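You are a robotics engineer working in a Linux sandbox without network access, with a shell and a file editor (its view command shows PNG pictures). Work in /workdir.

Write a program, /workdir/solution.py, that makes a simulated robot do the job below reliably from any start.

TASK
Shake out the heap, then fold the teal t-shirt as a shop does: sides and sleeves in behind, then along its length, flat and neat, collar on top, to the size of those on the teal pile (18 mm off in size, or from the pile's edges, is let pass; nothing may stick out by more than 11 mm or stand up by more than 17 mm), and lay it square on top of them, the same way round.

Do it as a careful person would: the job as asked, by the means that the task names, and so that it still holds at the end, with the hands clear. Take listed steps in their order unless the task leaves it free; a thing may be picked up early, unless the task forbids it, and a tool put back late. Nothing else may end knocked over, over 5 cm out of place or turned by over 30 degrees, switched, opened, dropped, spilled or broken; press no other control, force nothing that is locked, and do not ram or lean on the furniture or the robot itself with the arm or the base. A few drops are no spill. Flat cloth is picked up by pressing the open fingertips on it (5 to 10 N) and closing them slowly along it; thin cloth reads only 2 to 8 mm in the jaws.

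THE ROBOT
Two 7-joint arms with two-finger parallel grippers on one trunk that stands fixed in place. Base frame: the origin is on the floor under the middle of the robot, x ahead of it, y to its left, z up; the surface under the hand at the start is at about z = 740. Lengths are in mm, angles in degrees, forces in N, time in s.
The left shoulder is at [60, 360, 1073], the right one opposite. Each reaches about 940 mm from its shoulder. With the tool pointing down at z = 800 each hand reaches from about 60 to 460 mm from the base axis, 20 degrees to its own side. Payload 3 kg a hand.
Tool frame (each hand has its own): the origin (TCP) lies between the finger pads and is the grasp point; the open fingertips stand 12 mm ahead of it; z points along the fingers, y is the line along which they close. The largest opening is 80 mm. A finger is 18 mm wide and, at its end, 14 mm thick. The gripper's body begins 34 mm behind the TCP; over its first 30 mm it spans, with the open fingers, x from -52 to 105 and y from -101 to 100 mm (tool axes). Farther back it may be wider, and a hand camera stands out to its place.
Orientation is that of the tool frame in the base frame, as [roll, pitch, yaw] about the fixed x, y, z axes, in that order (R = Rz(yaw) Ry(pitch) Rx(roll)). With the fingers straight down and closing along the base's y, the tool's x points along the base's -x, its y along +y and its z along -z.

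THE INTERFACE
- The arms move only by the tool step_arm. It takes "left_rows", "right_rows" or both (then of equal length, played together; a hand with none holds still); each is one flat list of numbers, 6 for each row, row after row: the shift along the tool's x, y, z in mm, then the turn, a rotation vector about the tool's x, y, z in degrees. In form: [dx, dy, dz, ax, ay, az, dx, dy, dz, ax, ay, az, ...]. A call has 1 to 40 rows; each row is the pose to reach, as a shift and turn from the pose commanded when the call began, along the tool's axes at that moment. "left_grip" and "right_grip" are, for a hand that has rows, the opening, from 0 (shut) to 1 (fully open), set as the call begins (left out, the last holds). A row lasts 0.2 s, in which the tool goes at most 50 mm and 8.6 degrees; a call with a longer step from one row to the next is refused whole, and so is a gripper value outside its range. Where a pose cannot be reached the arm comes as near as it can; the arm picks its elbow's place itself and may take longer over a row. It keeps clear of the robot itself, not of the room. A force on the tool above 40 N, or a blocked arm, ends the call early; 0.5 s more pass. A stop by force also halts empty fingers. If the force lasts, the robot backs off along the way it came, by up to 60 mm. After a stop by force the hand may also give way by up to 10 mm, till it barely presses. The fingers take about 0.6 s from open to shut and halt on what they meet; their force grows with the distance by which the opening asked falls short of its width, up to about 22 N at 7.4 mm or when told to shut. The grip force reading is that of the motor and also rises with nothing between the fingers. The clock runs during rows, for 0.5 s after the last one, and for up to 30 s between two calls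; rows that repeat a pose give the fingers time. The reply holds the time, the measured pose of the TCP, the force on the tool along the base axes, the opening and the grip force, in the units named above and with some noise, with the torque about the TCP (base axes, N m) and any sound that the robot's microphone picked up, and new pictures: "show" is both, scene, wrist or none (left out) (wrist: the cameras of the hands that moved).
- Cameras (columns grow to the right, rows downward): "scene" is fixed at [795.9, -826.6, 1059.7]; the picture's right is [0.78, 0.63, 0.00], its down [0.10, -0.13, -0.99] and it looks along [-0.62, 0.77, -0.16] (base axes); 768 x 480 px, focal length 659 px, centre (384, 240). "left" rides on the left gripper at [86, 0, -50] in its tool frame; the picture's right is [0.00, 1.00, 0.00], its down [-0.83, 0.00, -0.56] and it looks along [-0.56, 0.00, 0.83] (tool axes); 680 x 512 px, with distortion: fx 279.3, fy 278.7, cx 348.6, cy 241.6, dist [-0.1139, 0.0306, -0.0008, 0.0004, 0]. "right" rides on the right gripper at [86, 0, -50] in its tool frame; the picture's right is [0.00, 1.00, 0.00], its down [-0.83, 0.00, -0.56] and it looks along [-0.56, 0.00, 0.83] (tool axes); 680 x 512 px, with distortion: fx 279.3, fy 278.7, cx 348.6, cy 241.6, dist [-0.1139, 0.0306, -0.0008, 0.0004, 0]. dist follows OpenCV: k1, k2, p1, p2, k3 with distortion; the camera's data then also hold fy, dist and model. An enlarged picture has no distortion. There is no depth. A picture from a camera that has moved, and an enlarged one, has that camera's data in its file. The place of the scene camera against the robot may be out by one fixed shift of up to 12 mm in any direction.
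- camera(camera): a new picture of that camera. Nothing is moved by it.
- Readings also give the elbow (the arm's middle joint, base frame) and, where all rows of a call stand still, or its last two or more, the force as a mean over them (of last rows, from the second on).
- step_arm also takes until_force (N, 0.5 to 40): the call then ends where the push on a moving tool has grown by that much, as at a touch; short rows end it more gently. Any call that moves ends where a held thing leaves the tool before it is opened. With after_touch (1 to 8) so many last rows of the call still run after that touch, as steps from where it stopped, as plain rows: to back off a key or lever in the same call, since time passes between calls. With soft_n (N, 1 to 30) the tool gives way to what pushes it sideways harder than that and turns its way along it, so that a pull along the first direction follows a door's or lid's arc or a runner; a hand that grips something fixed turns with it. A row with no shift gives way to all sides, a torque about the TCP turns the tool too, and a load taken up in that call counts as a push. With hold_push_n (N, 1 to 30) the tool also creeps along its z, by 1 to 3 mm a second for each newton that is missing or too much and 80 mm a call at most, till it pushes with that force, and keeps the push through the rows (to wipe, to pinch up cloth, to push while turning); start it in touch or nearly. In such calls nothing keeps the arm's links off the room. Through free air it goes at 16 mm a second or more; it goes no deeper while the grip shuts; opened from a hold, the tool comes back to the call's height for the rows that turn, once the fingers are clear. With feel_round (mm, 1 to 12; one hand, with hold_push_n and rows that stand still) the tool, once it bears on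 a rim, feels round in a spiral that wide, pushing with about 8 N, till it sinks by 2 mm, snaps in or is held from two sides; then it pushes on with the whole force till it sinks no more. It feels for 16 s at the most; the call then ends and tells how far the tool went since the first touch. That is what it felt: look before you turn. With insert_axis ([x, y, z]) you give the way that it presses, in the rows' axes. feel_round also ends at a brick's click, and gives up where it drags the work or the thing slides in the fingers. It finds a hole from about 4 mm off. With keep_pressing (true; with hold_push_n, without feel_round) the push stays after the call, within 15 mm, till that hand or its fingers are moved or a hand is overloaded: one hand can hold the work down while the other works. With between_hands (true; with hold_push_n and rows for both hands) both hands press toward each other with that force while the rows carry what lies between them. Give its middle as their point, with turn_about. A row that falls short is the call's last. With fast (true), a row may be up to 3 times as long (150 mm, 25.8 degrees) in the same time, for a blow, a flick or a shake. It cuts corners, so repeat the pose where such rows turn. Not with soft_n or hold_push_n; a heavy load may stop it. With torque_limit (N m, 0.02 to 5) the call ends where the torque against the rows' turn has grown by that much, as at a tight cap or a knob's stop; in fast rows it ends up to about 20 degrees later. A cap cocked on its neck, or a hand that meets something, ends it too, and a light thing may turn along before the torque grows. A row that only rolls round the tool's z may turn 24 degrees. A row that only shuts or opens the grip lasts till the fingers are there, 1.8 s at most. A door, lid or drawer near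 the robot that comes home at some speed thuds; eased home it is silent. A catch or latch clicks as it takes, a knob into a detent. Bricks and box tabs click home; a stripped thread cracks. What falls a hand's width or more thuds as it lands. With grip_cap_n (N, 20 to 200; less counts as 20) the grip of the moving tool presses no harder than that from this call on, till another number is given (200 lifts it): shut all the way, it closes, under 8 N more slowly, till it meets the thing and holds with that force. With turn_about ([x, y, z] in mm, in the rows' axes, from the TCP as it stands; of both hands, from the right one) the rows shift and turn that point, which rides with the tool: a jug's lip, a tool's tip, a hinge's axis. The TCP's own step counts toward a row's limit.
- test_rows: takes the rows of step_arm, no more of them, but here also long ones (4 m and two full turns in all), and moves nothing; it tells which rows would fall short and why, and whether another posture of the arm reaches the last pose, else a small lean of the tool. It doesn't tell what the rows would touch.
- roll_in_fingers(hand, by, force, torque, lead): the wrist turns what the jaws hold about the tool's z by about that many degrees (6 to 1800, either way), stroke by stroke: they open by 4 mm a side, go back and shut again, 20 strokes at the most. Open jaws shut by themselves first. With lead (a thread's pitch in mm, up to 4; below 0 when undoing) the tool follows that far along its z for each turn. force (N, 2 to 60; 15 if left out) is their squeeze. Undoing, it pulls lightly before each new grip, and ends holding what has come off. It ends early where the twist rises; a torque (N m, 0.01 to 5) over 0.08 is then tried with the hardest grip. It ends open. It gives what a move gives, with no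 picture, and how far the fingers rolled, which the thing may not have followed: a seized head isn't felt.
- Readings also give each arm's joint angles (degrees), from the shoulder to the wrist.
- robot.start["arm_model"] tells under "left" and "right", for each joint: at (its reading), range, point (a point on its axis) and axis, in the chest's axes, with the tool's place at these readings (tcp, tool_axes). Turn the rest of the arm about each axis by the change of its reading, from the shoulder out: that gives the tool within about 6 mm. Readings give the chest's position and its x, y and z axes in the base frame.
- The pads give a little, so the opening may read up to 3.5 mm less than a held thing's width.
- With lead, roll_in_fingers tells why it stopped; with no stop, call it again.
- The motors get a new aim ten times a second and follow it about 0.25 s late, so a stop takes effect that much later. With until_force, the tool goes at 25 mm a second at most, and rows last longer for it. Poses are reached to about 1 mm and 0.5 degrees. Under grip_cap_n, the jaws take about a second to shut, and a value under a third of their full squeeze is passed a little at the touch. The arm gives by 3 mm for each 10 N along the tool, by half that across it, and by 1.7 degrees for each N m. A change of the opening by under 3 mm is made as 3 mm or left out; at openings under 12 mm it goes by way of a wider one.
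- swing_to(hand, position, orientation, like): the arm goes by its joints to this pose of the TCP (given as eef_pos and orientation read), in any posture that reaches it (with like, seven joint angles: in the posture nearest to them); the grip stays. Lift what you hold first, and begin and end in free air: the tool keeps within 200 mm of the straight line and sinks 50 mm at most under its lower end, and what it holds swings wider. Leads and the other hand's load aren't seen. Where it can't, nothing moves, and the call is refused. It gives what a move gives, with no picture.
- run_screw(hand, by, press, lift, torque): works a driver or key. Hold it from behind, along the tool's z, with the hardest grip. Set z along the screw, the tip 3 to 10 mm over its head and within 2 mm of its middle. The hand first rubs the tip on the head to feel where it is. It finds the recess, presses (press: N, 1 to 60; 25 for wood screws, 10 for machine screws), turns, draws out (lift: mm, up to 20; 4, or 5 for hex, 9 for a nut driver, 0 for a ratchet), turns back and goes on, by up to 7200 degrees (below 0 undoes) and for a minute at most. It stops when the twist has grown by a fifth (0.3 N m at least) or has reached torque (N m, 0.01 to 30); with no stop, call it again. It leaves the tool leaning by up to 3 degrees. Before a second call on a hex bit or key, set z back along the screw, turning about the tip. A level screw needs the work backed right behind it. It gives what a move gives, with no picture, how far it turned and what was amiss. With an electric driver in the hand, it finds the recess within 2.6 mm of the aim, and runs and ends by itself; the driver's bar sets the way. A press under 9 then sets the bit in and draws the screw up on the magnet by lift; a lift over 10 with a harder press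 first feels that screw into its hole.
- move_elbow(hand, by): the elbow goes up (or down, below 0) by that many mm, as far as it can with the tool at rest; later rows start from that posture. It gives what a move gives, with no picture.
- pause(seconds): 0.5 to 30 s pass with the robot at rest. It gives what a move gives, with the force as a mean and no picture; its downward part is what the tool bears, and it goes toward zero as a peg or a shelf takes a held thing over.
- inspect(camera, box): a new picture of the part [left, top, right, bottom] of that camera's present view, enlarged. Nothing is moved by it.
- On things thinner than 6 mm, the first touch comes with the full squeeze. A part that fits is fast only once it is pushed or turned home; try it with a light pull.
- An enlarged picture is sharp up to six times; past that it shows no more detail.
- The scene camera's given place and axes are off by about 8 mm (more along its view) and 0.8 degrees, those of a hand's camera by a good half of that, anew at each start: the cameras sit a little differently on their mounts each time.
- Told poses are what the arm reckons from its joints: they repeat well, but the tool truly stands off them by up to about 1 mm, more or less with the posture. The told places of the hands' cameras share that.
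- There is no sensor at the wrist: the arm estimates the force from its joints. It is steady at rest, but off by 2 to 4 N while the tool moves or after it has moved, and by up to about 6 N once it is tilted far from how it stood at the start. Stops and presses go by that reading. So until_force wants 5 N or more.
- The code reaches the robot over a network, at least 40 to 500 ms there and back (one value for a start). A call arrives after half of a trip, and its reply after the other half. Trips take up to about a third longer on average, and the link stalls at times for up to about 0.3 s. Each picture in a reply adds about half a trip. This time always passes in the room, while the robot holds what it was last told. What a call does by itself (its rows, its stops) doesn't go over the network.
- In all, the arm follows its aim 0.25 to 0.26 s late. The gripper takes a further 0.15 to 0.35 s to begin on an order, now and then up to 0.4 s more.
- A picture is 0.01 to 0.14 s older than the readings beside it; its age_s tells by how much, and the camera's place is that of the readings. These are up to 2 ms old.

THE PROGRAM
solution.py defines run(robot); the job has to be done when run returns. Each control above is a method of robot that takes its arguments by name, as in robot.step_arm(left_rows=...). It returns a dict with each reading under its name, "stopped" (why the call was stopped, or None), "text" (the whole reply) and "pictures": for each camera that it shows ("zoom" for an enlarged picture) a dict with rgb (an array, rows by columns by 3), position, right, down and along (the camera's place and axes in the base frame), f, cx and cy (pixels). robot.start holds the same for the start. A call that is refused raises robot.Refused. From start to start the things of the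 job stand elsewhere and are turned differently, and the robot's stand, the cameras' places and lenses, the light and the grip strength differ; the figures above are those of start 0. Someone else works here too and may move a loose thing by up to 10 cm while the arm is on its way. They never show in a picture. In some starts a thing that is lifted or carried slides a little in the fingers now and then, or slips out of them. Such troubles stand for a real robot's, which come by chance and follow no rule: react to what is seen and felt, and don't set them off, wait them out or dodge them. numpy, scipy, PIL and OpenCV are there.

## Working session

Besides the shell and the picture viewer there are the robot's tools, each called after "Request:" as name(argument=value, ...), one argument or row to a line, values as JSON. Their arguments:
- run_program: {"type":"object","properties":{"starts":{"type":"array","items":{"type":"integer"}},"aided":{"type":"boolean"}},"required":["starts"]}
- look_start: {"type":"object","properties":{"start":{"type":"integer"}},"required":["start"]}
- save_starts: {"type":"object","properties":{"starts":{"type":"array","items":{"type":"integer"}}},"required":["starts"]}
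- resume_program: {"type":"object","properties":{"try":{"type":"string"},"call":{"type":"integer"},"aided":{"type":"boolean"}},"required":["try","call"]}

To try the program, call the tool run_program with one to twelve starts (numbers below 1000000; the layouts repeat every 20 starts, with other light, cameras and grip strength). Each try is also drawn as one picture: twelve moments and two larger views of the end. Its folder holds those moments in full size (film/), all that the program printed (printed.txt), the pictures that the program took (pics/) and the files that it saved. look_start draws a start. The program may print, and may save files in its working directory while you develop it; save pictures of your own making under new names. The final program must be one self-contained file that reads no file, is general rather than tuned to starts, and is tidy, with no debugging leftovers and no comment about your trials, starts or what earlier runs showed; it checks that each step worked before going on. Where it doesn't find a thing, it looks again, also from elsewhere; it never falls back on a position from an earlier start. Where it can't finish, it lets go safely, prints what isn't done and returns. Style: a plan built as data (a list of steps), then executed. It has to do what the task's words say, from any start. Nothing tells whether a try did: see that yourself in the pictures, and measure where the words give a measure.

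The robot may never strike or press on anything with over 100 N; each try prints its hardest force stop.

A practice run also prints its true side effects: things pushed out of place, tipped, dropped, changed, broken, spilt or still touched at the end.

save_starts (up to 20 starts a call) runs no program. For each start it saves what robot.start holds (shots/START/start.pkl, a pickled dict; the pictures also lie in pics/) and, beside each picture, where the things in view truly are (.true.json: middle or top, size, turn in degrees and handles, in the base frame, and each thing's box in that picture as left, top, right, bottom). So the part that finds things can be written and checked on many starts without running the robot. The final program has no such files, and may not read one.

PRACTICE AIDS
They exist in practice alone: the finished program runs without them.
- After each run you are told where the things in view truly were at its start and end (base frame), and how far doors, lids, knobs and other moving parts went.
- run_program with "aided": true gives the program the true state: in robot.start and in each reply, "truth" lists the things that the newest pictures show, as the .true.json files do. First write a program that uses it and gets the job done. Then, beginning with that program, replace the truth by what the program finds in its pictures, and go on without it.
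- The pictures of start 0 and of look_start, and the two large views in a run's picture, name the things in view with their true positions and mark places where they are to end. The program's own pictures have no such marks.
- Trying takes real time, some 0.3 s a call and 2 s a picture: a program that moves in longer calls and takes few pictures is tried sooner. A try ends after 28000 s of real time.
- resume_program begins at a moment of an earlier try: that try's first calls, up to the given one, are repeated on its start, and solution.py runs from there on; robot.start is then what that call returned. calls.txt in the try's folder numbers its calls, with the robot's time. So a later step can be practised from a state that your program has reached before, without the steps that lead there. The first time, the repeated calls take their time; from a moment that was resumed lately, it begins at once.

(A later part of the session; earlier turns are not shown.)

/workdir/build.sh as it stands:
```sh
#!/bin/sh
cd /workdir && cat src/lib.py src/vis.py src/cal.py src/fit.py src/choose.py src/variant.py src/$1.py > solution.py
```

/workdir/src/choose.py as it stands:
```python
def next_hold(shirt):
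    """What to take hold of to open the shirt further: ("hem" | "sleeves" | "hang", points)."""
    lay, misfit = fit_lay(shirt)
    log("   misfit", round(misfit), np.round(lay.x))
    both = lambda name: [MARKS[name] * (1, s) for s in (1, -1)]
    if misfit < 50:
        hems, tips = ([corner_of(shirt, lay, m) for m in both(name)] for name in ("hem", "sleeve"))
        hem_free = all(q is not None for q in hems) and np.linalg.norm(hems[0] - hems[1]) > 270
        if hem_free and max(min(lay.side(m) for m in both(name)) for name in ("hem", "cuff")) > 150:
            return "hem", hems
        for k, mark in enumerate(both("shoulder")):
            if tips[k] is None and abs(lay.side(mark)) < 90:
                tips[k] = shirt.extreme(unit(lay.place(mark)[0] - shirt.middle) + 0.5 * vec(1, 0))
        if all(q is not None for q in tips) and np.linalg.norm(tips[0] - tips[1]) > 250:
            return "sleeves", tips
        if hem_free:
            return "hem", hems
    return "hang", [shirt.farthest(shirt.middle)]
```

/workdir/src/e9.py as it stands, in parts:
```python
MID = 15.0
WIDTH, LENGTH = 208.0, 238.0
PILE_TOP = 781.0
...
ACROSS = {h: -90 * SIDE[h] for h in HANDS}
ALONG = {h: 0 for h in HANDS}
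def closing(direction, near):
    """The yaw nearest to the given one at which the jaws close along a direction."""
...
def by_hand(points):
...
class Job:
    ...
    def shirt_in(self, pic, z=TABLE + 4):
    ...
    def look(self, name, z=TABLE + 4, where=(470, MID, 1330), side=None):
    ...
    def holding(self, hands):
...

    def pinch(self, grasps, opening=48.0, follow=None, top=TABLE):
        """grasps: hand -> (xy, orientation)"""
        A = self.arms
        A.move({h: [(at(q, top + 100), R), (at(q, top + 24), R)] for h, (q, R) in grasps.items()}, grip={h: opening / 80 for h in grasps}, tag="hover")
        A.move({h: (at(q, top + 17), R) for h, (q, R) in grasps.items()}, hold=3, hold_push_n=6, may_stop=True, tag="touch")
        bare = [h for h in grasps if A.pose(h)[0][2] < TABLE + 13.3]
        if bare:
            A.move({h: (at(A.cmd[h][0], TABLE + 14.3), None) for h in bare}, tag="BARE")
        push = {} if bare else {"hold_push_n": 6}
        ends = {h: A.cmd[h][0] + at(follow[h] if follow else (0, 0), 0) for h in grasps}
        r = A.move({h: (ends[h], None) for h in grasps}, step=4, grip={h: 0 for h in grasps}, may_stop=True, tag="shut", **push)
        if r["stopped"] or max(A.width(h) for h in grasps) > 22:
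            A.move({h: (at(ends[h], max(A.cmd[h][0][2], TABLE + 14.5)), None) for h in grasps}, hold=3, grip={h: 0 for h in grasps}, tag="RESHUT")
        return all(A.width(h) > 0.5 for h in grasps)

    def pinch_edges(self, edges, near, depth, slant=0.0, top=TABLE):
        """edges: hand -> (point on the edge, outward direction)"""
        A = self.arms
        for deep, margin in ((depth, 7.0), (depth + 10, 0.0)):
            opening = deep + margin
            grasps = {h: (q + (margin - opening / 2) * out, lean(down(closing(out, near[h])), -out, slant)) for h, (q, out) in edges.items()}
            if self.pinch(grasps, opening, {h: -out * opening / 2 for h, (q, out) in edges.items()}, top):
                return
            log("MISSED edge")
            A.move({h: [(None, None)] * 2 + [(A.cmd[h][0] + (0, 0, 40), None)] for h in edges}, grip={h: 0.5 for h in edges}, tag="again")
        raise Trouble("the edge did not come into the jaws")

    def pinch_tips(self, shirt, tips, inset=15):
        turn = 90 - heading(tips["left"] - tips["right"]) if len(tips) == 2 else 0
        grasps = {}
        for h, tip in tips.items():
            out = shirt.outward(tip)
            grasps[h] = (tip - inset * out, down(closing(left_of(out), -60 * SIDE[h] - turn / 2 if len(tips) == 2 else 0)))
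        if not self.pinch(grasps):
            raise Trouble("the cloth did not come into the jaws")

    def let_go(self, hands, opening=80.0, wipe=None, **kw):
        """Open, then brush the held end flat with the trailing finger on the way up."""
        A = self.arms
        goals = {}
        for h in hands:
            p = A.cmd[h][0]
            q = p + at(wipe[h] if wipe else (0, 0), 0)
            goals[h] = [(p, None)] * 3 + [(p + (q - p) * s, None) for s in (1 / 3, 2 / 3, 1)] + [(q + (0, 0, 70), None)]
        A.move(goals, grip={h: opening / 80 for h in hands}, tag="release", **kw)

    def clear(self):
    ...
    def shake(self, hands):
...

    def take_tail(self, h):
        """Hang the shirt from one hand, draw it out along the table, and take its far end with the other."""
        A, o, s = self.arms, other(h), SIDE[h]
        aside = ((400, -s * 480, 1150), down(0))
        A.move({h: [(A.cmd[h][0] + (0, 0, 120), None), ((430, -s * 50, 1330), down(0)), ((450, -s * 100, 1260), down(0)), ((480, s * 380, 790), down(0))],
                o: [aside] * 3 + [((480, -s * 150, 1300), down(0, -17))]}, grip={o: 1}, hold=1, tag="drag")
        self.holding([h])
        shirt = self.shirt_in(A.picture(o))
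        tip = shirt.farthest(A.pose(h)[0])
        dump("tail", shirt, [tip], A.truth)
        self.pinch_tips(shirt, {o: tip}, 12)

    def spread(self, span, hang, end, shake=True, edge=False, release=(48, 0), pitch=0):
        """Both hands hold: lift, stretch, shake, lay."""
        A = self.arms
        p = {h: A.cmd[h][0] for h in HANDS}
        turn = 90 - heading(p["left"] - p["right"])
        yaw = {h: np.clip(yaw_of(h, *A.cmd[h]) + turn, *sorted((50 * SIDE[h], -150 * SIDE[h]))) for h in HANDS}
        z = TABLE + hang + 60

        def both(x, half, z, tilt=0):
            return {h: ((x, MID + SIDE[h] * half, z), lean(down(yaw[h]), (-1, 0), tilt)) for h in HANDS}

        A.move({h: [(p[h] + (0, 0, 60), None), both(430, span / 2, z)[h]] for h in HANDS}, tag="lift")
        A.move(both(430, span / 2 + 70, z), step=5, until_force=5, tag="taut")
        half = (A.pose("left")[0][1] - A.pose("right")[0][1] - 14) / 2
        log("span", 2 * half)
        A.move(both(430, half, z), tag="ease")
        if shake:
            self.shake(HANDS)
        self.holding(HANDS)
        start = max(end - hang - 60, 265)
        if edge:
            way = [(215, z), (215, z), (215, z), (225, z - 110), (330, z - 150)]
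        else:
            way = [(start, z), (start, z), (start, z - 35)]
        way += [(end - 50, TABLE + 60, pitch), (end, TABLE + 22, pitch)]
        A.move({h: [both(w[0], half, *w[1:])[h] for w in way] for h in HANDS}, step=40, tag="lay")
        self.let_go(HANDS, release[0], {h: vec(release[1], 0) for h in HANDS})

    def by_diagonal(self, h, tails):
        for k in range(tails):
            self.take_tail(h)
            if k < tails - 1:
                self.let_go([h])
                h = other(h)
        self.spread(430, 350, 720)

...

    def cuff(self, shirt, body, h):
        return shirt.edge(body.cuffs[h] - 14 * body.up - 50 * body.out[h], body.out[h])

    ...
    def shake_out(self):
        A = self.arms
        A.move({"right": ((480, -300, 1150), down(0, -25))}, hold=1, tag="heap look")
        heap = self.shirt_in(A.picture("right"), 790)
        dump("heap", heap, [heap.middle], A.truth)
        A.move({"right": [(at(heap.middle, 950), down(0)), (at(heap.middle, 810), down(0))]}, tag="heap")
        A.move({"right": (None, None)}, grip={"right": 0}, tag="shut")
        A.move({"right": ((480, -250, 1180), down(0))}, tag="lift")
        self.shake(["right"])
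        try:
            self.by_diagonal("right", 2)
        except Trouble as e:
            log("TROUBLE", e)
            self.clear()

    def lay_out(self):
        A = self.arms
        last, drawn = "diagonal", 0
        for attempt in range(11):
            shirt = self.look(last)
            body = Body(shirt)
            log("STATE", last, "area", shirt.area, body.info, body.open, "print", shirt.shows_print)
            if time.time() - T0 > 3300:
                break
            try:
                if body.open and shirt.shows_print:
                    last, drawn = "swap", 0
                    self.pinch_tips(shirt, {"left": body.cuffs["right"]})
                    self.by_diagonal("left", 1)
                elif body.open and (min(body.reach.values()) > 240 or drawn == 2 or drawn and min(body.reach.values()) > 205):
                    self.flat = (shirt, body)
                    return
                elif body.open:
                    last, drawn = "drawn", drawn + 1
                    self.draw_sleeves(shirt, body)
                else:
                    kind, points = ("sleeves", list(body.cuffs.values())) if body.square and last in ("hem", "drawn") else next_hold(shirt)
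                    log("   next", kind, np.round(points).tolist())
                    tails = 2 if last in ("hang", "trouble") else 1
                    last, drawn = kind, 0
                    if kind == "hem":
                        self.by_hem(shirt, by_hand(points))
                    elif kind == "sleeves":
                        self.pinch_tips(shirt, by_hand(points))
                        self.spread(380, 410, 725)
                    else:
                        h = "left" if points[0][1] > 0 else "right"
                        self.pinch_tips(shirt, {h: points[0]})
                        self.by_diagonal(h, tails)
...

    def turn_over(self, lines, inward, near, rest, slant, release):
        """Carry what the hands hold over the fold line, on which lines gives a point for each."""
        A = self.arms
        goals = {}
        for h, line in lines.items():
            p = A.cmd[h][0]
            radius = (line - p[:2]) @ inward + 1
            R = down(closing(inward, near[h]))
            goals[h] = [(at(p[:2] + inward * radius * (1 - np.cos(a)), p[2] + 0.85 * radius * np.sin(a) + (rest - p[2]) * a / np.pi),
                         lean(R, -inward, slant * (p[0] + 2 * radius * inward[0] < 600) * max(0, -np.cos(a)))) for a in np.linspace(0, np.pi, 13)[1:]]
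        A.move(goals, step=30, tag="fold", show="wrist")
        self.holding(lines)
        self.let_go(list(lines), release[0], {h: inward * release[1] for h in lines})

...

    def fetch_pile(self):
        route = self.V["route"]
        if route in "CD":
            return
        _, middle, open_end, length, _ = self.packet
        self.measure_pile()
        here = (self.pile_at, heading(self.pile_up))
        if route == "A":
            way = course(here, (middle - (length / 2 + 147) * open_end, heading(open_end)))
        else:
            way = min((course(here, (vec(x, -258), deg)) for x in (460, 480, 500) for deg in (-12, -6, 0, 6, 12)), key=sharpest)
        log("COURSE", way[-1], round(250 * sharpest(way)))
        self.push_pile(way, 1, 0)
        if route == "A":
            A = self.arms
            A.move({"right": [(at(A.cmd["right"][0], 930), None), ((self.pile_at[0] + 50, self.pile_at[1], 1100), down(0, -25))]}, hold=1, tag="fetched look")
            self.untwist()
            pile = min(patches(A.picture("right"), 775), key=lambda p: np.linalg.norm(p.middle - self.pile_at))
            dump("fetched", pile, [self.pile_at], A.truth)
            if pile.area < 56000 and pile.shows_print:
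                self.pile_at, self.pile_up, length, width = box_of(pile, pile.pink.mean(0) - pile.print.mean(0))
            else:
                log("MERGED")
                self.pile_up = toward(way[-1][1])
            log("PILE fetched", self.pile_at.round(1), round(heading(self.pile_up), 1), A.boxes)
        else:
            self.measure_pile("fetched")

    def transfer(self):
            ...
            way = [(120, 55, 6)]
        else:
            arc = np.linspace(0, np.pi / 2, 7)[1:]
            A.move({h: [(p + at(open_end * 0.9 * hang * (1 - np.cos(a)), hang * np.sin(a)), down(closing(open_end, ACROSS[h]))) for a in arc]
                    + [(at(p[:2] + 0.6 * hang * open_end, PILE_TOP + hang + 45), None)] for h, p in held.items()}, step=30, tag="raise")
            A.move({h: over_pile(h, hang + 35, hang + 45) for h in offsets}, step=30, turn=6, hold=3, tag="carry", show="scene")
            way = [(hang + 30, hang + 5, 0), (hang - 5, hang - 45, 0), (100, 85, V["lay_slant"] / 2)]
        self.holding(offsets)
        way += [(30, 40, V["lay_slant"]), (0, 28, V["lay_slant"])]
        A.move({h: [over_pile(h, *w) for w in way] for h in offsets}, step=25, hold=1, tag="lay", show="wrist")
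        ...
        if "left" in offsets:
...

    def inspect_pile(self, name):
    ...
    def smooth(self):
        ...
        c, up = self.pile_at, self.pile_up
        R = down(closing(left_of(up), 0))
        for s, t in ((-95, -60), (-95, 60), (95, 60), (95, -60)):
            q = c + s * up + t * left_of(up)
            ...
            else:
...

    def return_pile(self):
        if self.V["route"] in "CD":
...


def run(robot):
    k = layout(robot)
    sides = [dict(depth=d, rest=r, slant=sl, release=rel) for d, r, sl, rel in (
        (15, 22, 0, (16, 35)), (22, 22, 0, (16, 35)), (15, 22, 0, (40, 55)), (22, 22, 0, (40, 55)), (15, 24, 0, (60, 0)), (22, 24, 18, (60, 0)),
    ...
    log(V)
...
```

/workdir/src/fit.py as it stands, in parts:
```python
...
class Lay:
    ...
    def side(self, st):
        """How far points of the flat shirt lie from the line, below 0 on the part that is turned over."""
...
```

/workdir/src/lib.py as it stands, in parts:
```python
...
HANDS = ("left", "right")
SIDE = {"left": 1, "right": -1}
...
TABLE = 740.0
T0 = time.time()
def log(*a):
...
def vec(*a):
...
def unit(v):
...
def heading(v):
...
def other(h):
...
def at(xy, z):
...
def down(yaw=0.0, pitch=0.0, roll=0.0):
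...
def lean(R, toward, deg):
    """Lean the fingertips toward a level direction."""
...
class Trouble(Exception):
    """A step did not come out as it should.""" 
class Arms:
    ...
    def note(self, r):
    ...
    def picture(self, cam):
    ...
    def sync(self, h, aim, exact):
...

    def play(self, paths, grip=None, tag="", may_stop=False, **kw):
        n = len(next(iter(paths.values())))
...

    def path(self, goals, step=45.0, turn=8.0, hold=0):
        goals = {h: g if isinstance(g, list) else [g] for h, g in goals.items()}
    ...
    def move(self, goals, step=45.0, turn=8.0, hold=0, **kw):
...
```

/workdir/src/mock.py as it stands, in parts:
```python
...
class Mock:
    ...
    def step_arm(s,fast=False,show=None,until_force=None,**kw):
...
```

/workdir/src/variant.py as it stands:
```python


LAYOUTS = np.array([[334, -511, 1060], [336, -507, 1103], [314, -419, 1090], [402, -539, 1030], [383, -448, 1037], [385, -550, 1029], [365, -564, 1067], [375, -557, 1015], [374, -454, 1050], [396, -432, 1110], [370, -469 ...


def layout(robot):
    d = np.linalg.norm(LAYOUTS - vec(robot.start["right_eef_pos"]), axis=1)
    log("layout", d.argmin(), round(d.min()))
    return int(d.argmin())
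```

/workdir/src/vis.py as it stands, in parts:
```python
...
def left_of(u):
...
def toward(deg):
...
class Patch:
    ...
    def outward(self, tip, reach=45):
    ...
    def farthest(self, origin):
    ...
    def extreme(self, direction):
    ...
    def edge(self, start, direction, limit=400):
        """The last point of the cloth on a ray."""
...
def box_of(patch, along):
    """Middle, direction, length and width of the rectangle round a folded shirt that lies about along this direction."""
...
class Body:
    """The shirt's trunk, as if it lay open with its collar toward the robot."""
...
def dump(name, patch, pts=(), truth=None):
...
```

View /workdir/tmp/m.png

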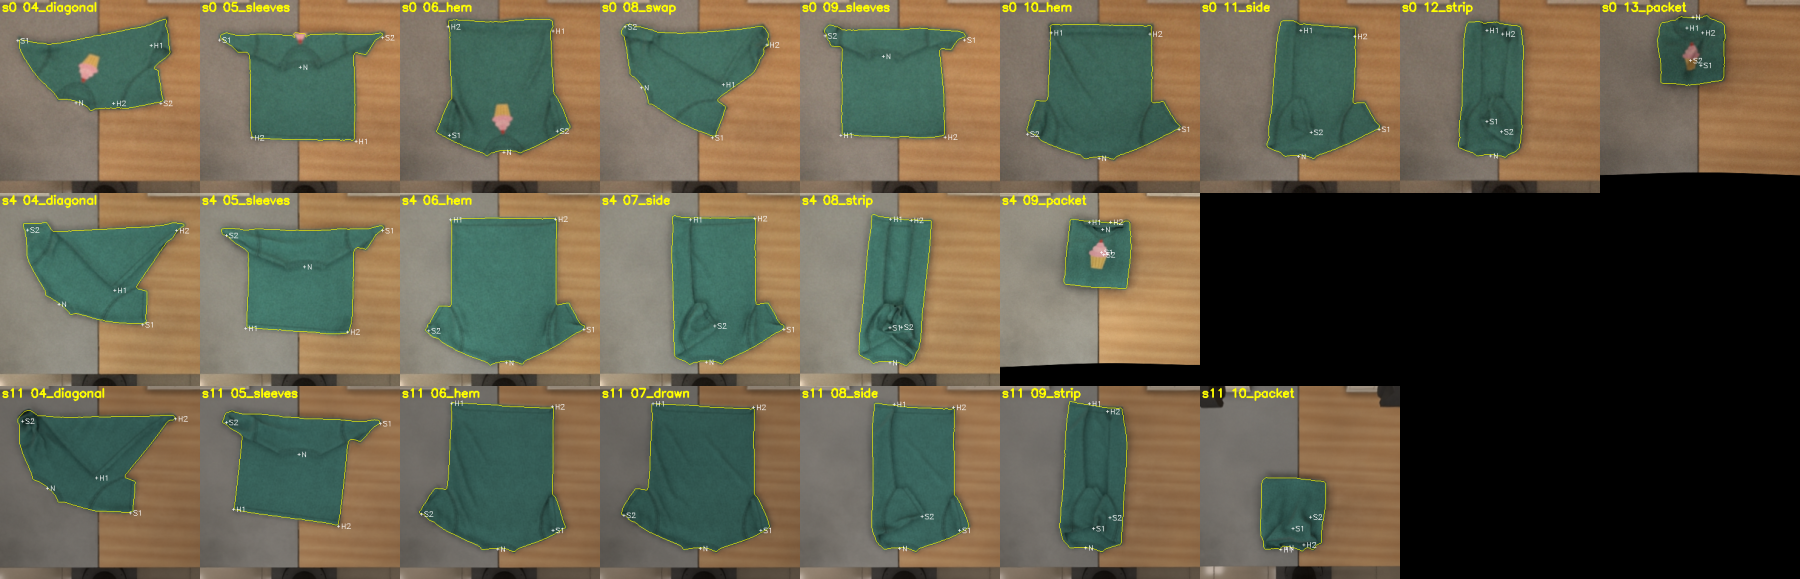

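```bash
cd /workdir && python3 - <<'E'
s=open('src/e9.py').read()
def rep(a,b,cnt=1):
    global s
    assert s.count(a)>=1,(a,s.count(a))
    s=s.replace(a,b) if cnt==0 else s.replace(a,b,cnt)
def cut(a,b,new=''):
    global s
    i=s.index(a); j=s.index(b,i)
    s=s[:i]+new+s[j:]
rep('follow=None, top=TABLE):','follow=None, top=TABLE, above=100):')
rep('(at(q, top + 100), R)','(at(q, top + above), R)')
rep('slant=0.0, top=TABLE):','slant=0.0, top=TABLE, above=100):')
rep('for deep, margin in ((depth, 7.0), (depth + 10, 0.0)):','for deep, margin in ((depth, 7.0), (depth + 10, 0.0), (depth + 25, -10.0)):')
rep('for h, (q, out) in edges.items()}, top):','for h, (q, out) in edges.items()}, top, above):')
cut('    def pinch_tips','    def let_go','''    def pinch_tips(self, shirt, tips, inset=15):
        A = self.arms
        turn = 90 - heading(tips["left"] - tips["right"]) if len(tips) == 2 else 0
        for deep in (inset, inset + 25):
            grasps = {}
            for h, tip in tips.items():
                out = shirt.outward(tip)
                grasps[h] = (tip - deep * out, down(closing(left_of(out), -60 * SIDE[h] - turn / 2 if len(tips) == 2 else 0)))
            if self.pinch(grasps):
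                return
            log("MISSED tip")
            self.let_go(list(tips), 48)
        raise Trouble("the cloth did not come into the jaws")

''')
cut('    def take_tail','    def spread','''    def take_tail(self, h, shake):
        """Hang the shirt from one hand, draw it out along the table, and take its far end with the other."""
        A, o, s = self.arms, other(h), SIDE[h]
        aside = ((400, -s * 480, 1150), down(0))
        A.move({h: [(A.cmd[h][0] + (0, 0, 120), None), ((430, -s * 50, 1350), down(0))], o: aside}, grip={o: 1}, tag="hang")
        if shake:
            self.shake([h])
        A.move({h: [((450, -s * 100, 1260), down(0)), ((480, s * 380, 790), down(0))], o: [aside, ((480, -s * 150, 1300), down(0, -17))]}, hold=1, tag="drag")
        self.holding([h])
        shirt = self.shirt_in(A.picture(o))
        tip = shirt.farthest(A.pose(h)[0])
        dump("tail", shirt, [tip], A.truth)
        self.pinch_tips(shirt, {o: tip}, 12)

''')
cut('    def by_diagonal','    def cuff','''    def by_diagonal(self, h, tails, shake):
        for k in range(tails):
            self.take_tail(h, shake)
            if k < tails - 1:
                self.let_go([h])
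                h = other(h)
        self.spread(430, 350, 700)

    def by_hem(self, shirt, corners):
        V = self.V
        across = unit(corners["left"] - corners["right"])
        up = left_of(across) * np.sign(left_of(across) @ (shirt.middle - corners["left"]))
        out = {h: SIDE[h] * across for h in HANDS}
        turn = heading(across) - 90
        edges = {h: (shirt.edge(shirt.edge(q - 40 * out[h] + 20 * up, out[h]) - 12 * out[h], -up), -up) for h, q in corners.items()}
        self.pinch_edges(edges, {h: ACROSS[h] + turn for h in HANDS}, 17)
        self.spread(260, 490, 748, True, True, V["hem_release"], V["hem_drop"])

''')
rep('release=(48, 0), pitch=0):','release=(48, 0), drop=0):')
rep('way += [(end - 50, TABLE + 60, pitch), (end, TABLE + 22, pitch)]','way += [(end - 50, TABLE + 60 + drop / 2), (end, TABLE + 22 + drop)]')
cut('        self.shake(["right"])\n','    def turn_over','''        try:
            self.shake(["right"])
            self.by_diagonal("right", 2, self.V["shake"])
        except Trouble as e:
            log("TROUBLE", e)
            self.clear()

    def lay_out(self):
        A = self.arms
        last = "diagonal"
        for attempt in range(11):
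            shirt = self.look(last)
            body = Body(shirt)
            log("STATE", last, "area", shirt.area, body.info, body.open, "print", shirt.shows_print)
            if time.time() - T0 > 2600 and not body.open:
                break
            try:
                if body.open and shirt.shows_print:
                    last = "swap"
                    self.pinch_tips(shirt, {"left": body.cuffs["right"]})
                    self.by_diagonal("left", 1, self.V["shake"])
                elif body.open and body.length > 462 - 2 * attempt and min(body.reach.values()) > 198:
                    self.flat = (shirt, body)
                    return
                elif body.open and body.length > 470:
                    last = "hem"
                    self.by_hem(shirt, body.corners)
                else:
                    kind, points = ("sleeves", list(body.cuffs.values())) if body.square and last == "hem" else next_hold(shirt)
                    if last == "trouble" and attempt % 2:
                        kind, points = "hang", [shirt.extreme(vec(-1, 0))]
                    log("   next", kind, np.round(points).tolist())
                    last = kind
                    if kind == "hem":
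                        self.by_hem(shirt, by_hand(points))
                    elif kind == "sleeves":
                        self.pinch_tips(shirt, by_hand(points))
                        self.spread(380, 410, 725)
                    else:
                        h = "left" if points[0][1] > 0 else "right"
                        self.pinch_tips(shirt, {h: points[0]})
                        self.by_diagonal(h, 2, True)
            except Trouble as e:
                log("TROUBLE", e)
                self.clear()
                last = "trouble"
        raise Trouble("the shirt would not lie flat")

''')
cut('    def turn_over','    def fetch_pile','''    def turn_over(self, lines, inward, near, rest, short, release, ducking=None):
        """Carry what the hands hold over the fold line, on which lines gives a point for each."""
        A = self.arms
        goals = {}
        for h, line in lines.items():
            p = A.cmd[h][0]
            radius = (line - p[:2]) @ inward + 1
            R = down(closing(inward, near[h]))
            goals[h] = [(at(p[:2] + inward * radius * (1 - np.cos(a)), p[2] + 0.85 * radius * np.sin(a) + (rest - p[2]) * a / np.pi),
                         lean(R, (1, 0), (h == ducking) * np.interp(np.degrees(a), (0, 30, 85, 150), (0, 16, 16, 0))))
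                        for a in np.radians(np.linspace(0, 180 - short, 13)[1:])]
        A.move(goals, step=30, tag="fold", show="wrist")
        self.holding(lines)
        self.let_go(list(lines), release[0], {h: inward * release[1] for h in lines})

    def fold_side(self, far):
        A, V, near = self.arms, self.V[far], other(far)
        shirt, body = self.flat
        up, out = body.up, body.out[far]
        stations = {far: 15.0, near: body.length - 110}
        if far == "left":
            half = {h: WIDTH / 2 for h in HANDS}
        else:
            shirt = self.look("side", TABLE + 6)
            s = np.arange(40, body.length - 70, 20.0)
            folded = np.array([(shirt.edge(body.hem + k * up, -out) - body.hem) @ -out for k in s])
            log("FIRST fold at", folded.round().tolist())
            half = {h: np.clip(WIDTH - np.polyval(np.polyfit(s, folded, 1), k), 94, 114) for h, k in stations.items()}
            body.cuffs[far] = shirt.extreme(out + 0.2 * up)
        end = shirt.edge(body.hem + 100 * up + 140 * out, -up)
        edges = {far: (shirt.edge(end + 14 * up, out), out), near: (self.cuff(shirt, body, far), out)}
        log("SIDE", far, V, {h: q.round().tolist() for h, (q, _) in edges.items()}, {h: round(float(x)) for h, x in half.items()})
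        A.move({far: (at(edges[far][0], 900), down(0)), near: ((400, MID - SIDE[far] * 100, 850), down(0))}, tag="pre")
        self.pinch_edges(edges, ALONG, V["depth"], above=55)
        self.turn_over({h: body.hem + stations[h] * up + half[h] * out for h in HANDS}, -out, ALONG, TABLE + 24, V["short"], V["release"], near)
        A.move({near: [((420, SIDE[near] * 230, 880), down(0)), ((440, SIDE[near] * 300, 1050), None)]}, tag="back")

    def fold_length(self):
        A, V = self.arms, self.V
        _, body = self.flat
        strip = self.look("strip", TABLE + 8)
        middle, up, length, width = box_of(strip, body.up)
        log("STRIP", middle.round(), round(heading(up), 1), round(length), round(width))
        log("   widths", [round((strip.edge(middle + k * up, left_of(up)) - strip.edge(middle + k * up, -left_of(up))) @ left_of(up)) for k in range(-210, 211, 35)])
        line = middle + (3 + np.clip((484 - length) / 2, 0, 8)) * up
        out = up if V["route"] == "A" else -up
        across = left_of(up) * np.sign(left_of(up)[1])
        self.pinch_edges({h: (strip.edge(middle + SIDE[h] * (width / 2 - 24) * across, out), out) for h in HANDS}, ACROSS, V["end_depth"])
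        self.turn_over({h: line for h in HANDS}, -out, ACROSS, TABLE + 34, V["end_short"], V["end_release"])
        packet = self.look("packet", TABLE + 14, (min(line[0] - 120 * out[0] + 40, 590), MID, 1180), side=line[0] - 120 * out[0])
        self.packet = (packet, *box_of(packet, -out))
        log("PACKET", self.packet[1].round(), round(heading(self.packet[2]), 1), round(self.packet[3]), round(self.packet[4]))

    def push_pile(self, way, s, slant):
        """Slide the pile along a way, to the left (s = 1) or right, with the open fingers against its side."""
        A, V = self.arms, self.V
        gap = 9 * np.cos(np.radians(slant)) + 12 * np.sin(np.radians(slant)) - (3 if slant else 0)

        def pose(c, deg, gap):
            n = s * left_of(toward(deg))
            return at(c - n * (107.5 + gap), V["push_z"]), lean(down(90 + deg), n, slant)

        p, R = pose(*way[0], gap + 30)
        A.move({"right": [(at(p, 900), R), (p, R)]}, grip={"right": 1}, tag="beside")
        k = 0
        for _ in range(15):
            rows = [pose(c, deg, gap) for c, deg in way[k:]]
            r = A.move({"right": rows}, step=V["push_step"], may_stop=True, tag="push", **V["push_kw"])
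            if not r["stopped"]:
                break
            k += int(np.argmin([np.linalg.norm(q - A.cmd["right"][0]) for q, _ in rows]))
            A.move({"right": pose(*way[k], gap + 15)}, tag="JAM")
        else:
            raise Trouble("the pile would not slide")
        A.move({"right": pose(*way[-1], gap + 25)}, tag="off")
        self.pile_at = way[-1][0]

''')
rep('way += [(30, 40, V["lay_slant"]), (0, 28, V["lay_slant"])]','way += [(30, 40 + V["lay_drop"], V["lay_slant"]), (0, 28 + V["lay_drop"], V["lay_slant"])]')
cut('        for s, t in ((-95, -60)','    def return_pile','''        if not V["pat"]:
            return
        R = down(closing(left_of(up), 0))
        for s, t in ((-100, -65), (-100, 65), (0, 65), (0, -65), (90, -65), (90, 65)):
            q = c + s * up + t * left_of(up)
            A.move({"right": [(at(q, 870), R), (at(q, PILE_TOP + 38), R)]}, grip={"right": 0.55}, tag="over")
            A.move({"right": (at(q, PILE_TOP + 30), R)}, hold=3, hold_push_n=6, may_stop=True, tag="pat")
            A.move({"right": (at(q, 870), R)}, tag="up")
        self.inspect_pile("smoothed")

''')
rep('        R = down(closing(left_of(up), 0))\n        if not V["pat"]','        if not V["pat"]')
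cut('    sides = [dict(','    log(V)','''    sides = [dict(depth=d, short=sh, release=rel) for d, sh, rel in ((15, 0, (60, 0)), (15, 15, (60, 0)), (15, 28, (60, 0)), (15, 20, (30, 0)), (20, 20, (50, 15)))]
    V = dict(shake=k // 2 % 2 == 0, hem_release=((26, 35), (48, 0), (40, 15))[k % 3], hem_drop=(0, 22, 14)[k % 3],
             left=sides[k % 5], right=sides[(k + 2 + k // 5) % 5], route="AB"[k % 2], end_depth=(24, 24, 18)[k // 4], end_short=(0, 5, 10)[k // 2 % 3],
             end_release=((60, 0), (50, 15))[k // 6], deep=(26, 36, 20)[k // 4], lay_slant=(0, 12)[k // 2 % 2], lay_drop=(0, 12, 25)[(k // 2 + k // 6) % 3], lay_release=(64, 0),
             pat=k % 4 > 1, push_z=(757, 759, 762)[k % 3], push_step=(17, 17, 8)[k // 4], push_kw=({}, {"until_force": 15}, {})[k // 4])
''')
open('src/e10.py','w').write(s)

l=open('src/lib.py').read()
i=l.index('    def play('); j=l.index('    def path(')
l=l[:i]+'''    def play(self, paths, grip=None, tag="", may_stop=False, tries=3, **kw):
        n = len(next(iter(paths.values())))
        size = int(np.ceil(n / np.ceil(n / 40)))
        for i in range(0, n, size):
            part = {h: p[i:i + size] for h, p in paths.items()}
            args = {h + "_rows": self.rows(h, p) for h, p in part.items()}
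            for h, g in (grip or {}).items():
                args[h + "_grip"] = g
            r = self.last = self.robot.step_arm(**args, **kw)
            self.note(r)
            s = f"#{self.n} {tag} t={r['time']:.1f} wall={time.time() - T0:.0f} stop={r['stopped']}"
            for h in paths:
                aim = part[h][-1]
                self.sync(h, aim, not r["stopped"] and "hold_push_n" not in kw)
                p, R = self.pose(h)
                s += (f"\\n   {h[0]} p={r[h + '_eef_pos']} err={np.linalg.norm(p - aim[0]):.1f}/{np.degrees(Rot.from_matrix(R.T @ aim[1]).magnitude()):.1f} F={r[h + '_force']} w={r[h + '_gripper_width']} q={[round(x) for x in r[h + '_joint angles']]}")
            extra = [l for l in r["text"].split("\\n") if not l.startswith(("time", "left", "right", "chest", "stopped", "stops"))]
            log(s, *extra)
            if self.truth:
                log("   T", [[round(x) for x in c] for c in self.truth["own_corners"] + [self.truth["neck"]]], self.truth["lies_open"], self.truth["top_z"])
            if r["stopped"]:
                if may_stop or "until_force" in kw:
                    break
                raise Trouble(r["stopped"])
            off = np.max([[np.linalg.norm(p - self.pose(h)[0]) for p, _ in part[h]] for h in paths], axis=0)
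            if off[-1] > 15 and "hold_push_n" not in kw:
                if not tries:
                    raise Trouble("a hand did not get there")
                k = min(i + int(off.argmin()) + 1, n - 1)
                return self.play(self.path({h: p[k:] for h, p in paths.items()}), grip, tag + " SHORT", may_stop, tries - 1, **kw)
        return self.last

'''+l[j:]
open('src/lib.py','w').write(l)
c=open('src/choose.py').read()
c=c.replace('return "hang", [shirt.farthest(shirt.middle)]','return "hang", [shirt.extreme(vec(-1, 0))]')
open('src/choose.py','w').write(c)
E
./build.sh e10 && python3 src/mock.py 2 heap heap heap tailR tailL T drawn side2 strip2 far far far@375,15 none@375,15 none@375,15 none && python3 src/mock.py 7 heap heap heap tailR tailL T drawn side2 strip2 near near near@480,-258 none@480,-258 none@480,-258 none; grep -E "STATE|STRIP|PACKET|FAILED|SHORT|COURSE" tmp/mock/log.txt
```

```text
call 49 arms close 23
call 50 arms close 32
call 51 arms close 30
call 52 arms close 12
call 58 arms close 18
call 59 arms close 27
call 60 arms close 25
call 61 arms close 14
call 66 arms close 39
call 67 arms close 39
call 68 arms close 39
call 69 arms close 39
call 70 arms close 39
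call 83 arms close 37
call 84 arms close 37
call 85 arms close 37
call 86 arms close 37
call 87 arms close 37
call 88 arms close 37
call 89 arms close 37
calls 132 time 310
call 49 arms close 23
call 50 arms close 32
call 51 arms close 30
call 52 arms close 12
call 58 arms close 18
call 59 arms close 27
call 60 arms close 26
call 61 arms close 14
call 66 arms close 39
call 67 arms close 39
call 68 arms close 39
call 69 arms close 39
call 70 arms close 39
call 82 arms close 37
call 83 arms close 37
call 84 arms close 37
call 85 arms close 37
call 86 unreachable {'left': (3, 0, 16, [(639.0), (-179.0), (1032.0)], [(43.0), (60.0), (-0.0), (31.0), (0.0), (89.0), (-47.0)])}
call 86 arms close 37
call 87 arms close 37
call 88 arms close 35
calls 130 time 311
STATE diagonal area 147492.0 w341-501 m7.3 L392 r207,258 False print False
STATE hem area 179276.0 w342-346 m0.7 L487 r263,261 True print False
STRIP [518.  16.] 180.0 475 207
PACKET [394.  16.] 180.0 231 207
COURSE (array([ 480., -258.]), 0.0) 2
```

```bash
cd /workdir && sed -i 's|np.clip((484 - length) / 2, 0, 8)|np.clip((484 - length) / 2, 0, 4)|' src/e10.py && ./build.sh e10
```

```text
(no output)
```

Request:
run_program(
  starts=[0,1,2,3,4,5,6,7,8,9,10,11],
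  aided=true,
)

```text
start 0: the program ran to its end; ended at 342 s after 109 calls; force stops 0; side effects: none; picture: runs/014_start0/film.png
truly, at the start (base frame, mm): teal t-shirt middle [497.0, -275.0, 775.0], its own corners (two of the hem, then the upper outer ends) [[416.0, -270.0, 742.0], [492.0, -252.0, 741.0], [514.0, -373.0, 741.0], [436.0, -202.0, 743.0]], the middle of its top edge [588.0, -328.0, 741.0], 17% lying open; folded teal t-shirt middle [474.0, -704.0, 771.0], turned -102.0 degrees; folded teal t-shirt middle [484.0, -707.0, 750.0], turned -105.0 degrees
truly, at the end (base frame, mm): teal t-shirt middle [517.0, -9.0, 746.0], its own corners (two of the hem, then the upper outer ends) [[758.0, 80.0, 758.0], [748.0, -122.0, 759.0], [404.0, -248.0, 747.0], [428.0, 17.0, 752.0]], the middle of its top edge [293.0, 3.0, 742.0], 77% lying open; gingerbread leaflet middle [941.0, -345.0, 873.0], turned -91.0 degrees

start 1: the program ran to its end; ended at 380 s after 129 calls; force stops 5, the hardest at 40 N; side effects: none; picture: runs/014_start1/film.png
truly, at the start (base frame, mm): teal t-shirt middle [480.0, -295.0, 775.0], its own corners (two of the hem, then the upper outer ends) [[560.0, -299.0, 742.0], [484.0, -318.0, 741.0], [462.0, -197.0, 741.0], [540.0, -368.0, 743.0]], the middle of its top edge [388.0, -242.0, 741.0], 17% lying open; folded teal t-shirt middle [455.0, -744.0, 771.0], turned -90.0 degrees; folded teal t-shirt middle [464.0, -740.0, 750.0], turned -92.0 degrees
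truly, at the end (base frame, mm): teal t-shirt middle [457.0, -740.0, 792.0], its own corners (two of the hem, then the upper outer ends) [[588.0, -671.0, 790.0], [573.0, -810.0, 791.0], [484.0, -732.0, 787.0], [474.0, -781.0, 801.0]], the middle of its top edge [577.0, -752.0, 787.0], 30% lying open

start 2: the program ran to its end; ended at 392 s after 185 calls; force stops 21, the hardest at 40 N; side effects: class pile was pushed out of place; picture: runs/014_start2/film.png
truly, at the start (base frame, mm): teal t-shirt middle [480.0, -295.0, 775.0], its own corners (two of the hem, then the upper outer ends) [[560.0, -299.0, 742.0], [484.0, -318.0, 741.0], [462.0, -197.0, 741.0], [540.0, -368.0, 743.0]], the middle of its top edge [388.0, -242.0, 741.0], 17% lying open; folded teal t-shirt middle [498.0, -617.0, 771.0], turned -68.0 degrees; folded teal t-shirt middle [506.0, -607.0, 750.0], turned -70.0 degrees
truly, at the end (base frame, mm): teal t-shirt middle [429.0, -381.0, 791.0], its own corners (two of the hem, then the upper outer ends) [[554.0, -311.0, 780.0], [564.0, -402.0, 790.0], [405.0, -401.0, 788.0], [406.0, -372.0, 793.0]], the middle of its top edge [544.0, -366.0, 790.0], 30% lying open; folded teal t-shirt middle [424.0, -371.0, 771.0], turned -85.0 degrees; folded teal t-shirt middle [442.0, -366.0, 750.0], turned -85.0 degrees

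start 3: the program ran to its end; ended at 369 s after 135 calls; force stops 0; side effects: none; picture: runs/014_start3/film.png
truly, at the start (base frame, mm): teal t-shirt middle [480.0, -295.0, 775.0], its own corners (two of the hem, then the upper outer ends) [[560.0, -299.0, 742.0], [484.0, -318.0, 741.0], [462.0, -197.0, 741.0], [540.0, -368.0, 743.0]], the middle of its top edge [388.0, -242.0, 741.0], 17% lying open; folded teal t-shirt middle [455.0, -730.0, 771.0], turned -115.0 degrees; folded teal t-shirt middle [465.0, -725.0, 750.0], turned -118.0 degrees
truly, at the end (base frame, mm): teal t-shirt middle [454.0, -729.0, 792.0], its own corners (two of the hem, then the upper outer ends) [[608.0, -698.0, 790.0], [516.0, -855.0, 794.0], [452.0, -738.0, 790.0], [457.0, -771.0, 796.0]], the middle of its top edge [564.0, -785.0, 788.0], 31% lying open

start 4: the program ran to its end; ended at 414 s after 138 calls; force stops 0; side effects: none; picture: runs/014_start4/film.png
truly, at the start (base frame, mm): teal t-shirt middle [480.0, -295.0, 775.0], its own corners (two of the hem, then the upper outer ends) [[560.0, -299.0, 742.0], [484.0, -318.0, 741.0], [462.0, -197.0, 741.0], [540.0, -368.0, 743.0]], the middle of its top edge [388.0, -242.0, 741.0], 17% lying open; folded teal t-shirt middle [529.0, -652.0, 771.0], turned -72.0 degrees; folded teal t-shirt middle [538.0, -639.0, 750.0], turned -75.0 degrees
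truly, at the end (base frame, mm): teal t-shirt middle [525.0, -655.0, 792.0], its own corners (two of the hem, then the upper outer ends) [[638.0, -578.0, 787.0], [663.0, -660.0, 793.0], [516.0, -667.0, 786.0], [533.0, -655.0, 802.0]], the middle of its top edge [631.0, -635.0, 788.0], 31% lying open

start 5: the program ran to its end; ended at 461 s after 176 calls; force stops 0; side effects: class pile was pushed out of place; picture: runs/014_start5/film.png
truly, at the start (base frame, mm): teal t-shirt middle [480.0, -295.0, 775.0], its own corners (two of the hem, then the upper outer ends) [[560.0, -299.0, 742.0], [484.0, -318.0, 741.0], [462.0, -197.0, 741.0], [540.0, -368.0, 743.0]], the middle of its top edge [388.0, -242.0, 741.0], 17% lying open; folded teal t-shirt middle [523.0, -676.0, 771.0], turned -83.0 degrees; folded teal t-shirt middle [535.0, -666.0, 750.0], turned -86.0 degrees
truly, at the end (base frame, mm): teal t-shirt middle [489.0, -526.0, 791.0], its own corners (two of the hem, then the upper outer ends) [[608.0, -427.0, 786.0], [609.0, -595.0, 791.0], [536.0, -541.0, 806.0], [486.0, -535.0, 796.0]], the middle of its top edge [610.0, -523.0, 789.0], 31% lying open; folded teal t-shirt middle [508.0, -504.0, 771.0], turned -91.0 degrees; folded teal t-shirt middle [516.0, -505.0, 750.0], turned -91.0 degrees; gingerbread leaflet middle [937.0, -345.0, 873.0], turned -90.0 degrees

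start 6: the program ran to its end; ended at 317 s after 116 calls; force stops 0; side effects: none; picture: runs/014_start6/film.png
truly, at the start (base frame, mm): teal t-shirt middle [497.0, -275.0, 775.0], its own corners (two of the hem, then the upper outer ends) [[416.0, -270.0, 742.0], [492.0, -252.0, 741.0], [514.0, -373.0, 741.0], [436.0, -202.0, 743.0]], the middle of its top edge [588.0, -328.0, 741.0], 17% lying open; folded teal t-shirt middle [564.0, -666.0, 771.0], turned -86.0 degrees; folded teal t-shirt middle [575.0, -658.0, 750.0], turned -88.0 degrees
truly, at the end (base frame, mm): teal t-shirt middle [510.0, -10.0, 745.0], its own corners (two of the hem, then the upper outer ends) [[754.0, 35.0, 755.0], [758.0, -170.0, 742.0], [388.0, -222.0, 746.0], [383.0, -30.0, 759.0]], the middle of its top edge [292.0, 30.0, 742.0], 74% lying open; gingerbread leaflet middle [941.0, -345.0, 873.0], turned -91.0 degrees

start 7: the program ran to its end; ended at 219 s after 77 calls; force stops 0; side effects: none; picture: runs/014_start7/film.png
truly, at the start (base frame, mm): teal t-shirt middle [480.0, -295.0, 775.0], its own corners (two of the hem, then the upper outer ends) [[560.0, -299.0, 742.0], [484.0, -318.0, 741.0], [462.0, -197.0, 741.0], [540.0, -368.0, 743.0]], the middle of its top edge [388.0, -242.0, 741.0], 17% lying open; folded teal t-shirt middle [489.0, -641.0, 771.0], turned -90.0 degrees; folded teal t-shirt middle [498.0, -637.0, 750.0], turned -93.0 degrees
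truly, at the end (base frame, mm): teal t-shirt middle [515.0, -18.0, 745.0], its own corners (two of the hem, then the upper outer ends) [[765.0, 36.0, 752.0], [770.0, -166.0, 749.0], [394.0, -235.0, 752.0], [408.0, -38.0, 751.0]], the middle of its top edge [290.0, 9.0, 742.0], 74% lying open; gingerbread leaflet middle [937.0, -345.0, 873.0], turned -90.0 degrees

start 8: the program ran to its end; ended at 393 s after 140 calls; force stops 3, the hardest at 40 N; side effects: class pile was pushed out of place; picture: runs/014_start8/film.png
truly, at the start (base frame, mm): teal t-shirt middle [497.0, -275.0, 775.0], its own corners (two of the hem, then the upper outer ends) [[416.0, -270.0, 742.0], [492.0, -252.0, 741.0], [514.0, -373.0, 741.0], [436.0, -202.0, 743.0]], the middle of its top edge [588.0, -328.0, 741.0], 17% lying open; folded teal t-shirt middle [520.0, -689.0, 771.0], turned -111.0 degrees; folded teal t-shirt middle [530.0, -686.0, 750.0], turned -113.0 degrees
truly, at the end (base frame, mm): teal t-shirt middle [630.0, 23.0, 753.0], its own corners (two of the hem, then the upper outer ends) [[757.0, 59.0, 754.0], [776.0, -14.0, 747.0], [559.0, -71.0, 754.0], [631.0, 75.0, 758.0]], the middle of its top edge [699.0, 16.0, 763.0], 29% lying open; folded teal t-shirt middle [368.0, 43.0, 771.0], turned -88.0 degrees; folded teal t-shirt middle [397.0, 39.0, 750.0], turned -89.0 degrees

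start 9: the program ran to its end; ended at 342 s after 115 calls; force stops 1, the hardest at 40 N; side effects: none; picture: runs/014_start9/film.png
truly, at the start (base frame, mm): teal t-shirt middle [497.0, -275.0, 775.0], its own corners (two of the hem, then the upper outer ends) [[416.0, -270.0, 742.0], [492.0, -252.0, 741.0], [514.0, -373.0, 741.0], [436.0, -202.0, 743.0]], the middle of its top edge [588.0, -328.0, 741.0], 17% lying open
truly, at the end (base frame, mm): teal t-shirt middle [514.0, -27.0, 745.0], its own corners (two of the hem, then the upper outer ends) [[760.0, 62.0, 750.0], [767.0, -152.0, 751.0], [373.0, -173.0, 759.0], [406.0, -54.0, 758.0]], the middle of its top edge [290.0, -15.0, 742.0], 74% lying open; icing leaflet middle [940.0, 398.0, 873.0], turned -89.0 degrees

start 10: the program ran to its end; ended at 207 s after 75 calls; force stops 0; side effects: none; picture: runs/014_start10/film.png
truly, at the start (base frame, mm): teal t-shirt middle [497.0, -275.0, 775.0], its own corners (two of the hem, then the upper outer ends) [[416.0, -270.0, 742.0], [492.0, -252.0, 741.0], [514.0, -373.0, 741.0], [436.0, -202.0, 743.0]], the middle of its top edge [588.0, -328.0, 741.0], 17% lying open; folded teal t-shirt middle [480.0, -622.0, 771.0], turned -99.0 degrees; folded teal t-shirt middle [489.0, -626.0, 750.0], turned -101.0 degrees
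truly, at the end (base frame, mm): teal t-shirt middle [512.0, 3.0, 749.0], its own corners (two of the hem, then the upper outer ends) [[762.0, 42.0, 752.0], [763.0, -36.0, 748.0], [411.0, 12.0, 770.0], [368.0, -14.0, 752.0]], the middle of its top edge [289.0, 5.0, 742.0], 54% lying open; gingerbread leaflet middle [937.0, -345.0, 873.0], turned -90.0 degrees

start 11: the program ran to its end; ended at 213 s after 86 calls; force stops 0; side effects: none; picture: runs/014_start11/film.png
truly, at the start (base frame, mm): teal t-shirt middle [480.0, -295.0, 775.0], its own corners (two of the hem, then the upper outer ends) [[560.0, -299.0, 742.0], [484.0, -318.0, 741.0], [462.0, -197.0, 741.0], [540.0, -368.0, 743.0]], the middle of its top edge [388.0, -242.0, 741.0], 17% lying open; folded teal t-shirt middle [481.0, -679.0, 771.0], turned -108.0 degrees; folded teal t-shirt middle [491.0, -678.0, 750.0], turned -111.0 degrees
truly, at the end (base frame, mm): teal t-shirt middle [524.0, -8.0, 746.0], its own corners (two of the hem, then the upper outer ends) [[750.0, 77.0, 768.0], [782.0, -140.0, 753.0], [407.0, -251.0, 742.0], [414.0, 38.0, 752.0]], the middle of its top edge [303.0, 17.0, 742.0], 76% lying open; gingerbread leaflet middle [937.0, -345.0, 873.0], turned -90.0 degrees
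```

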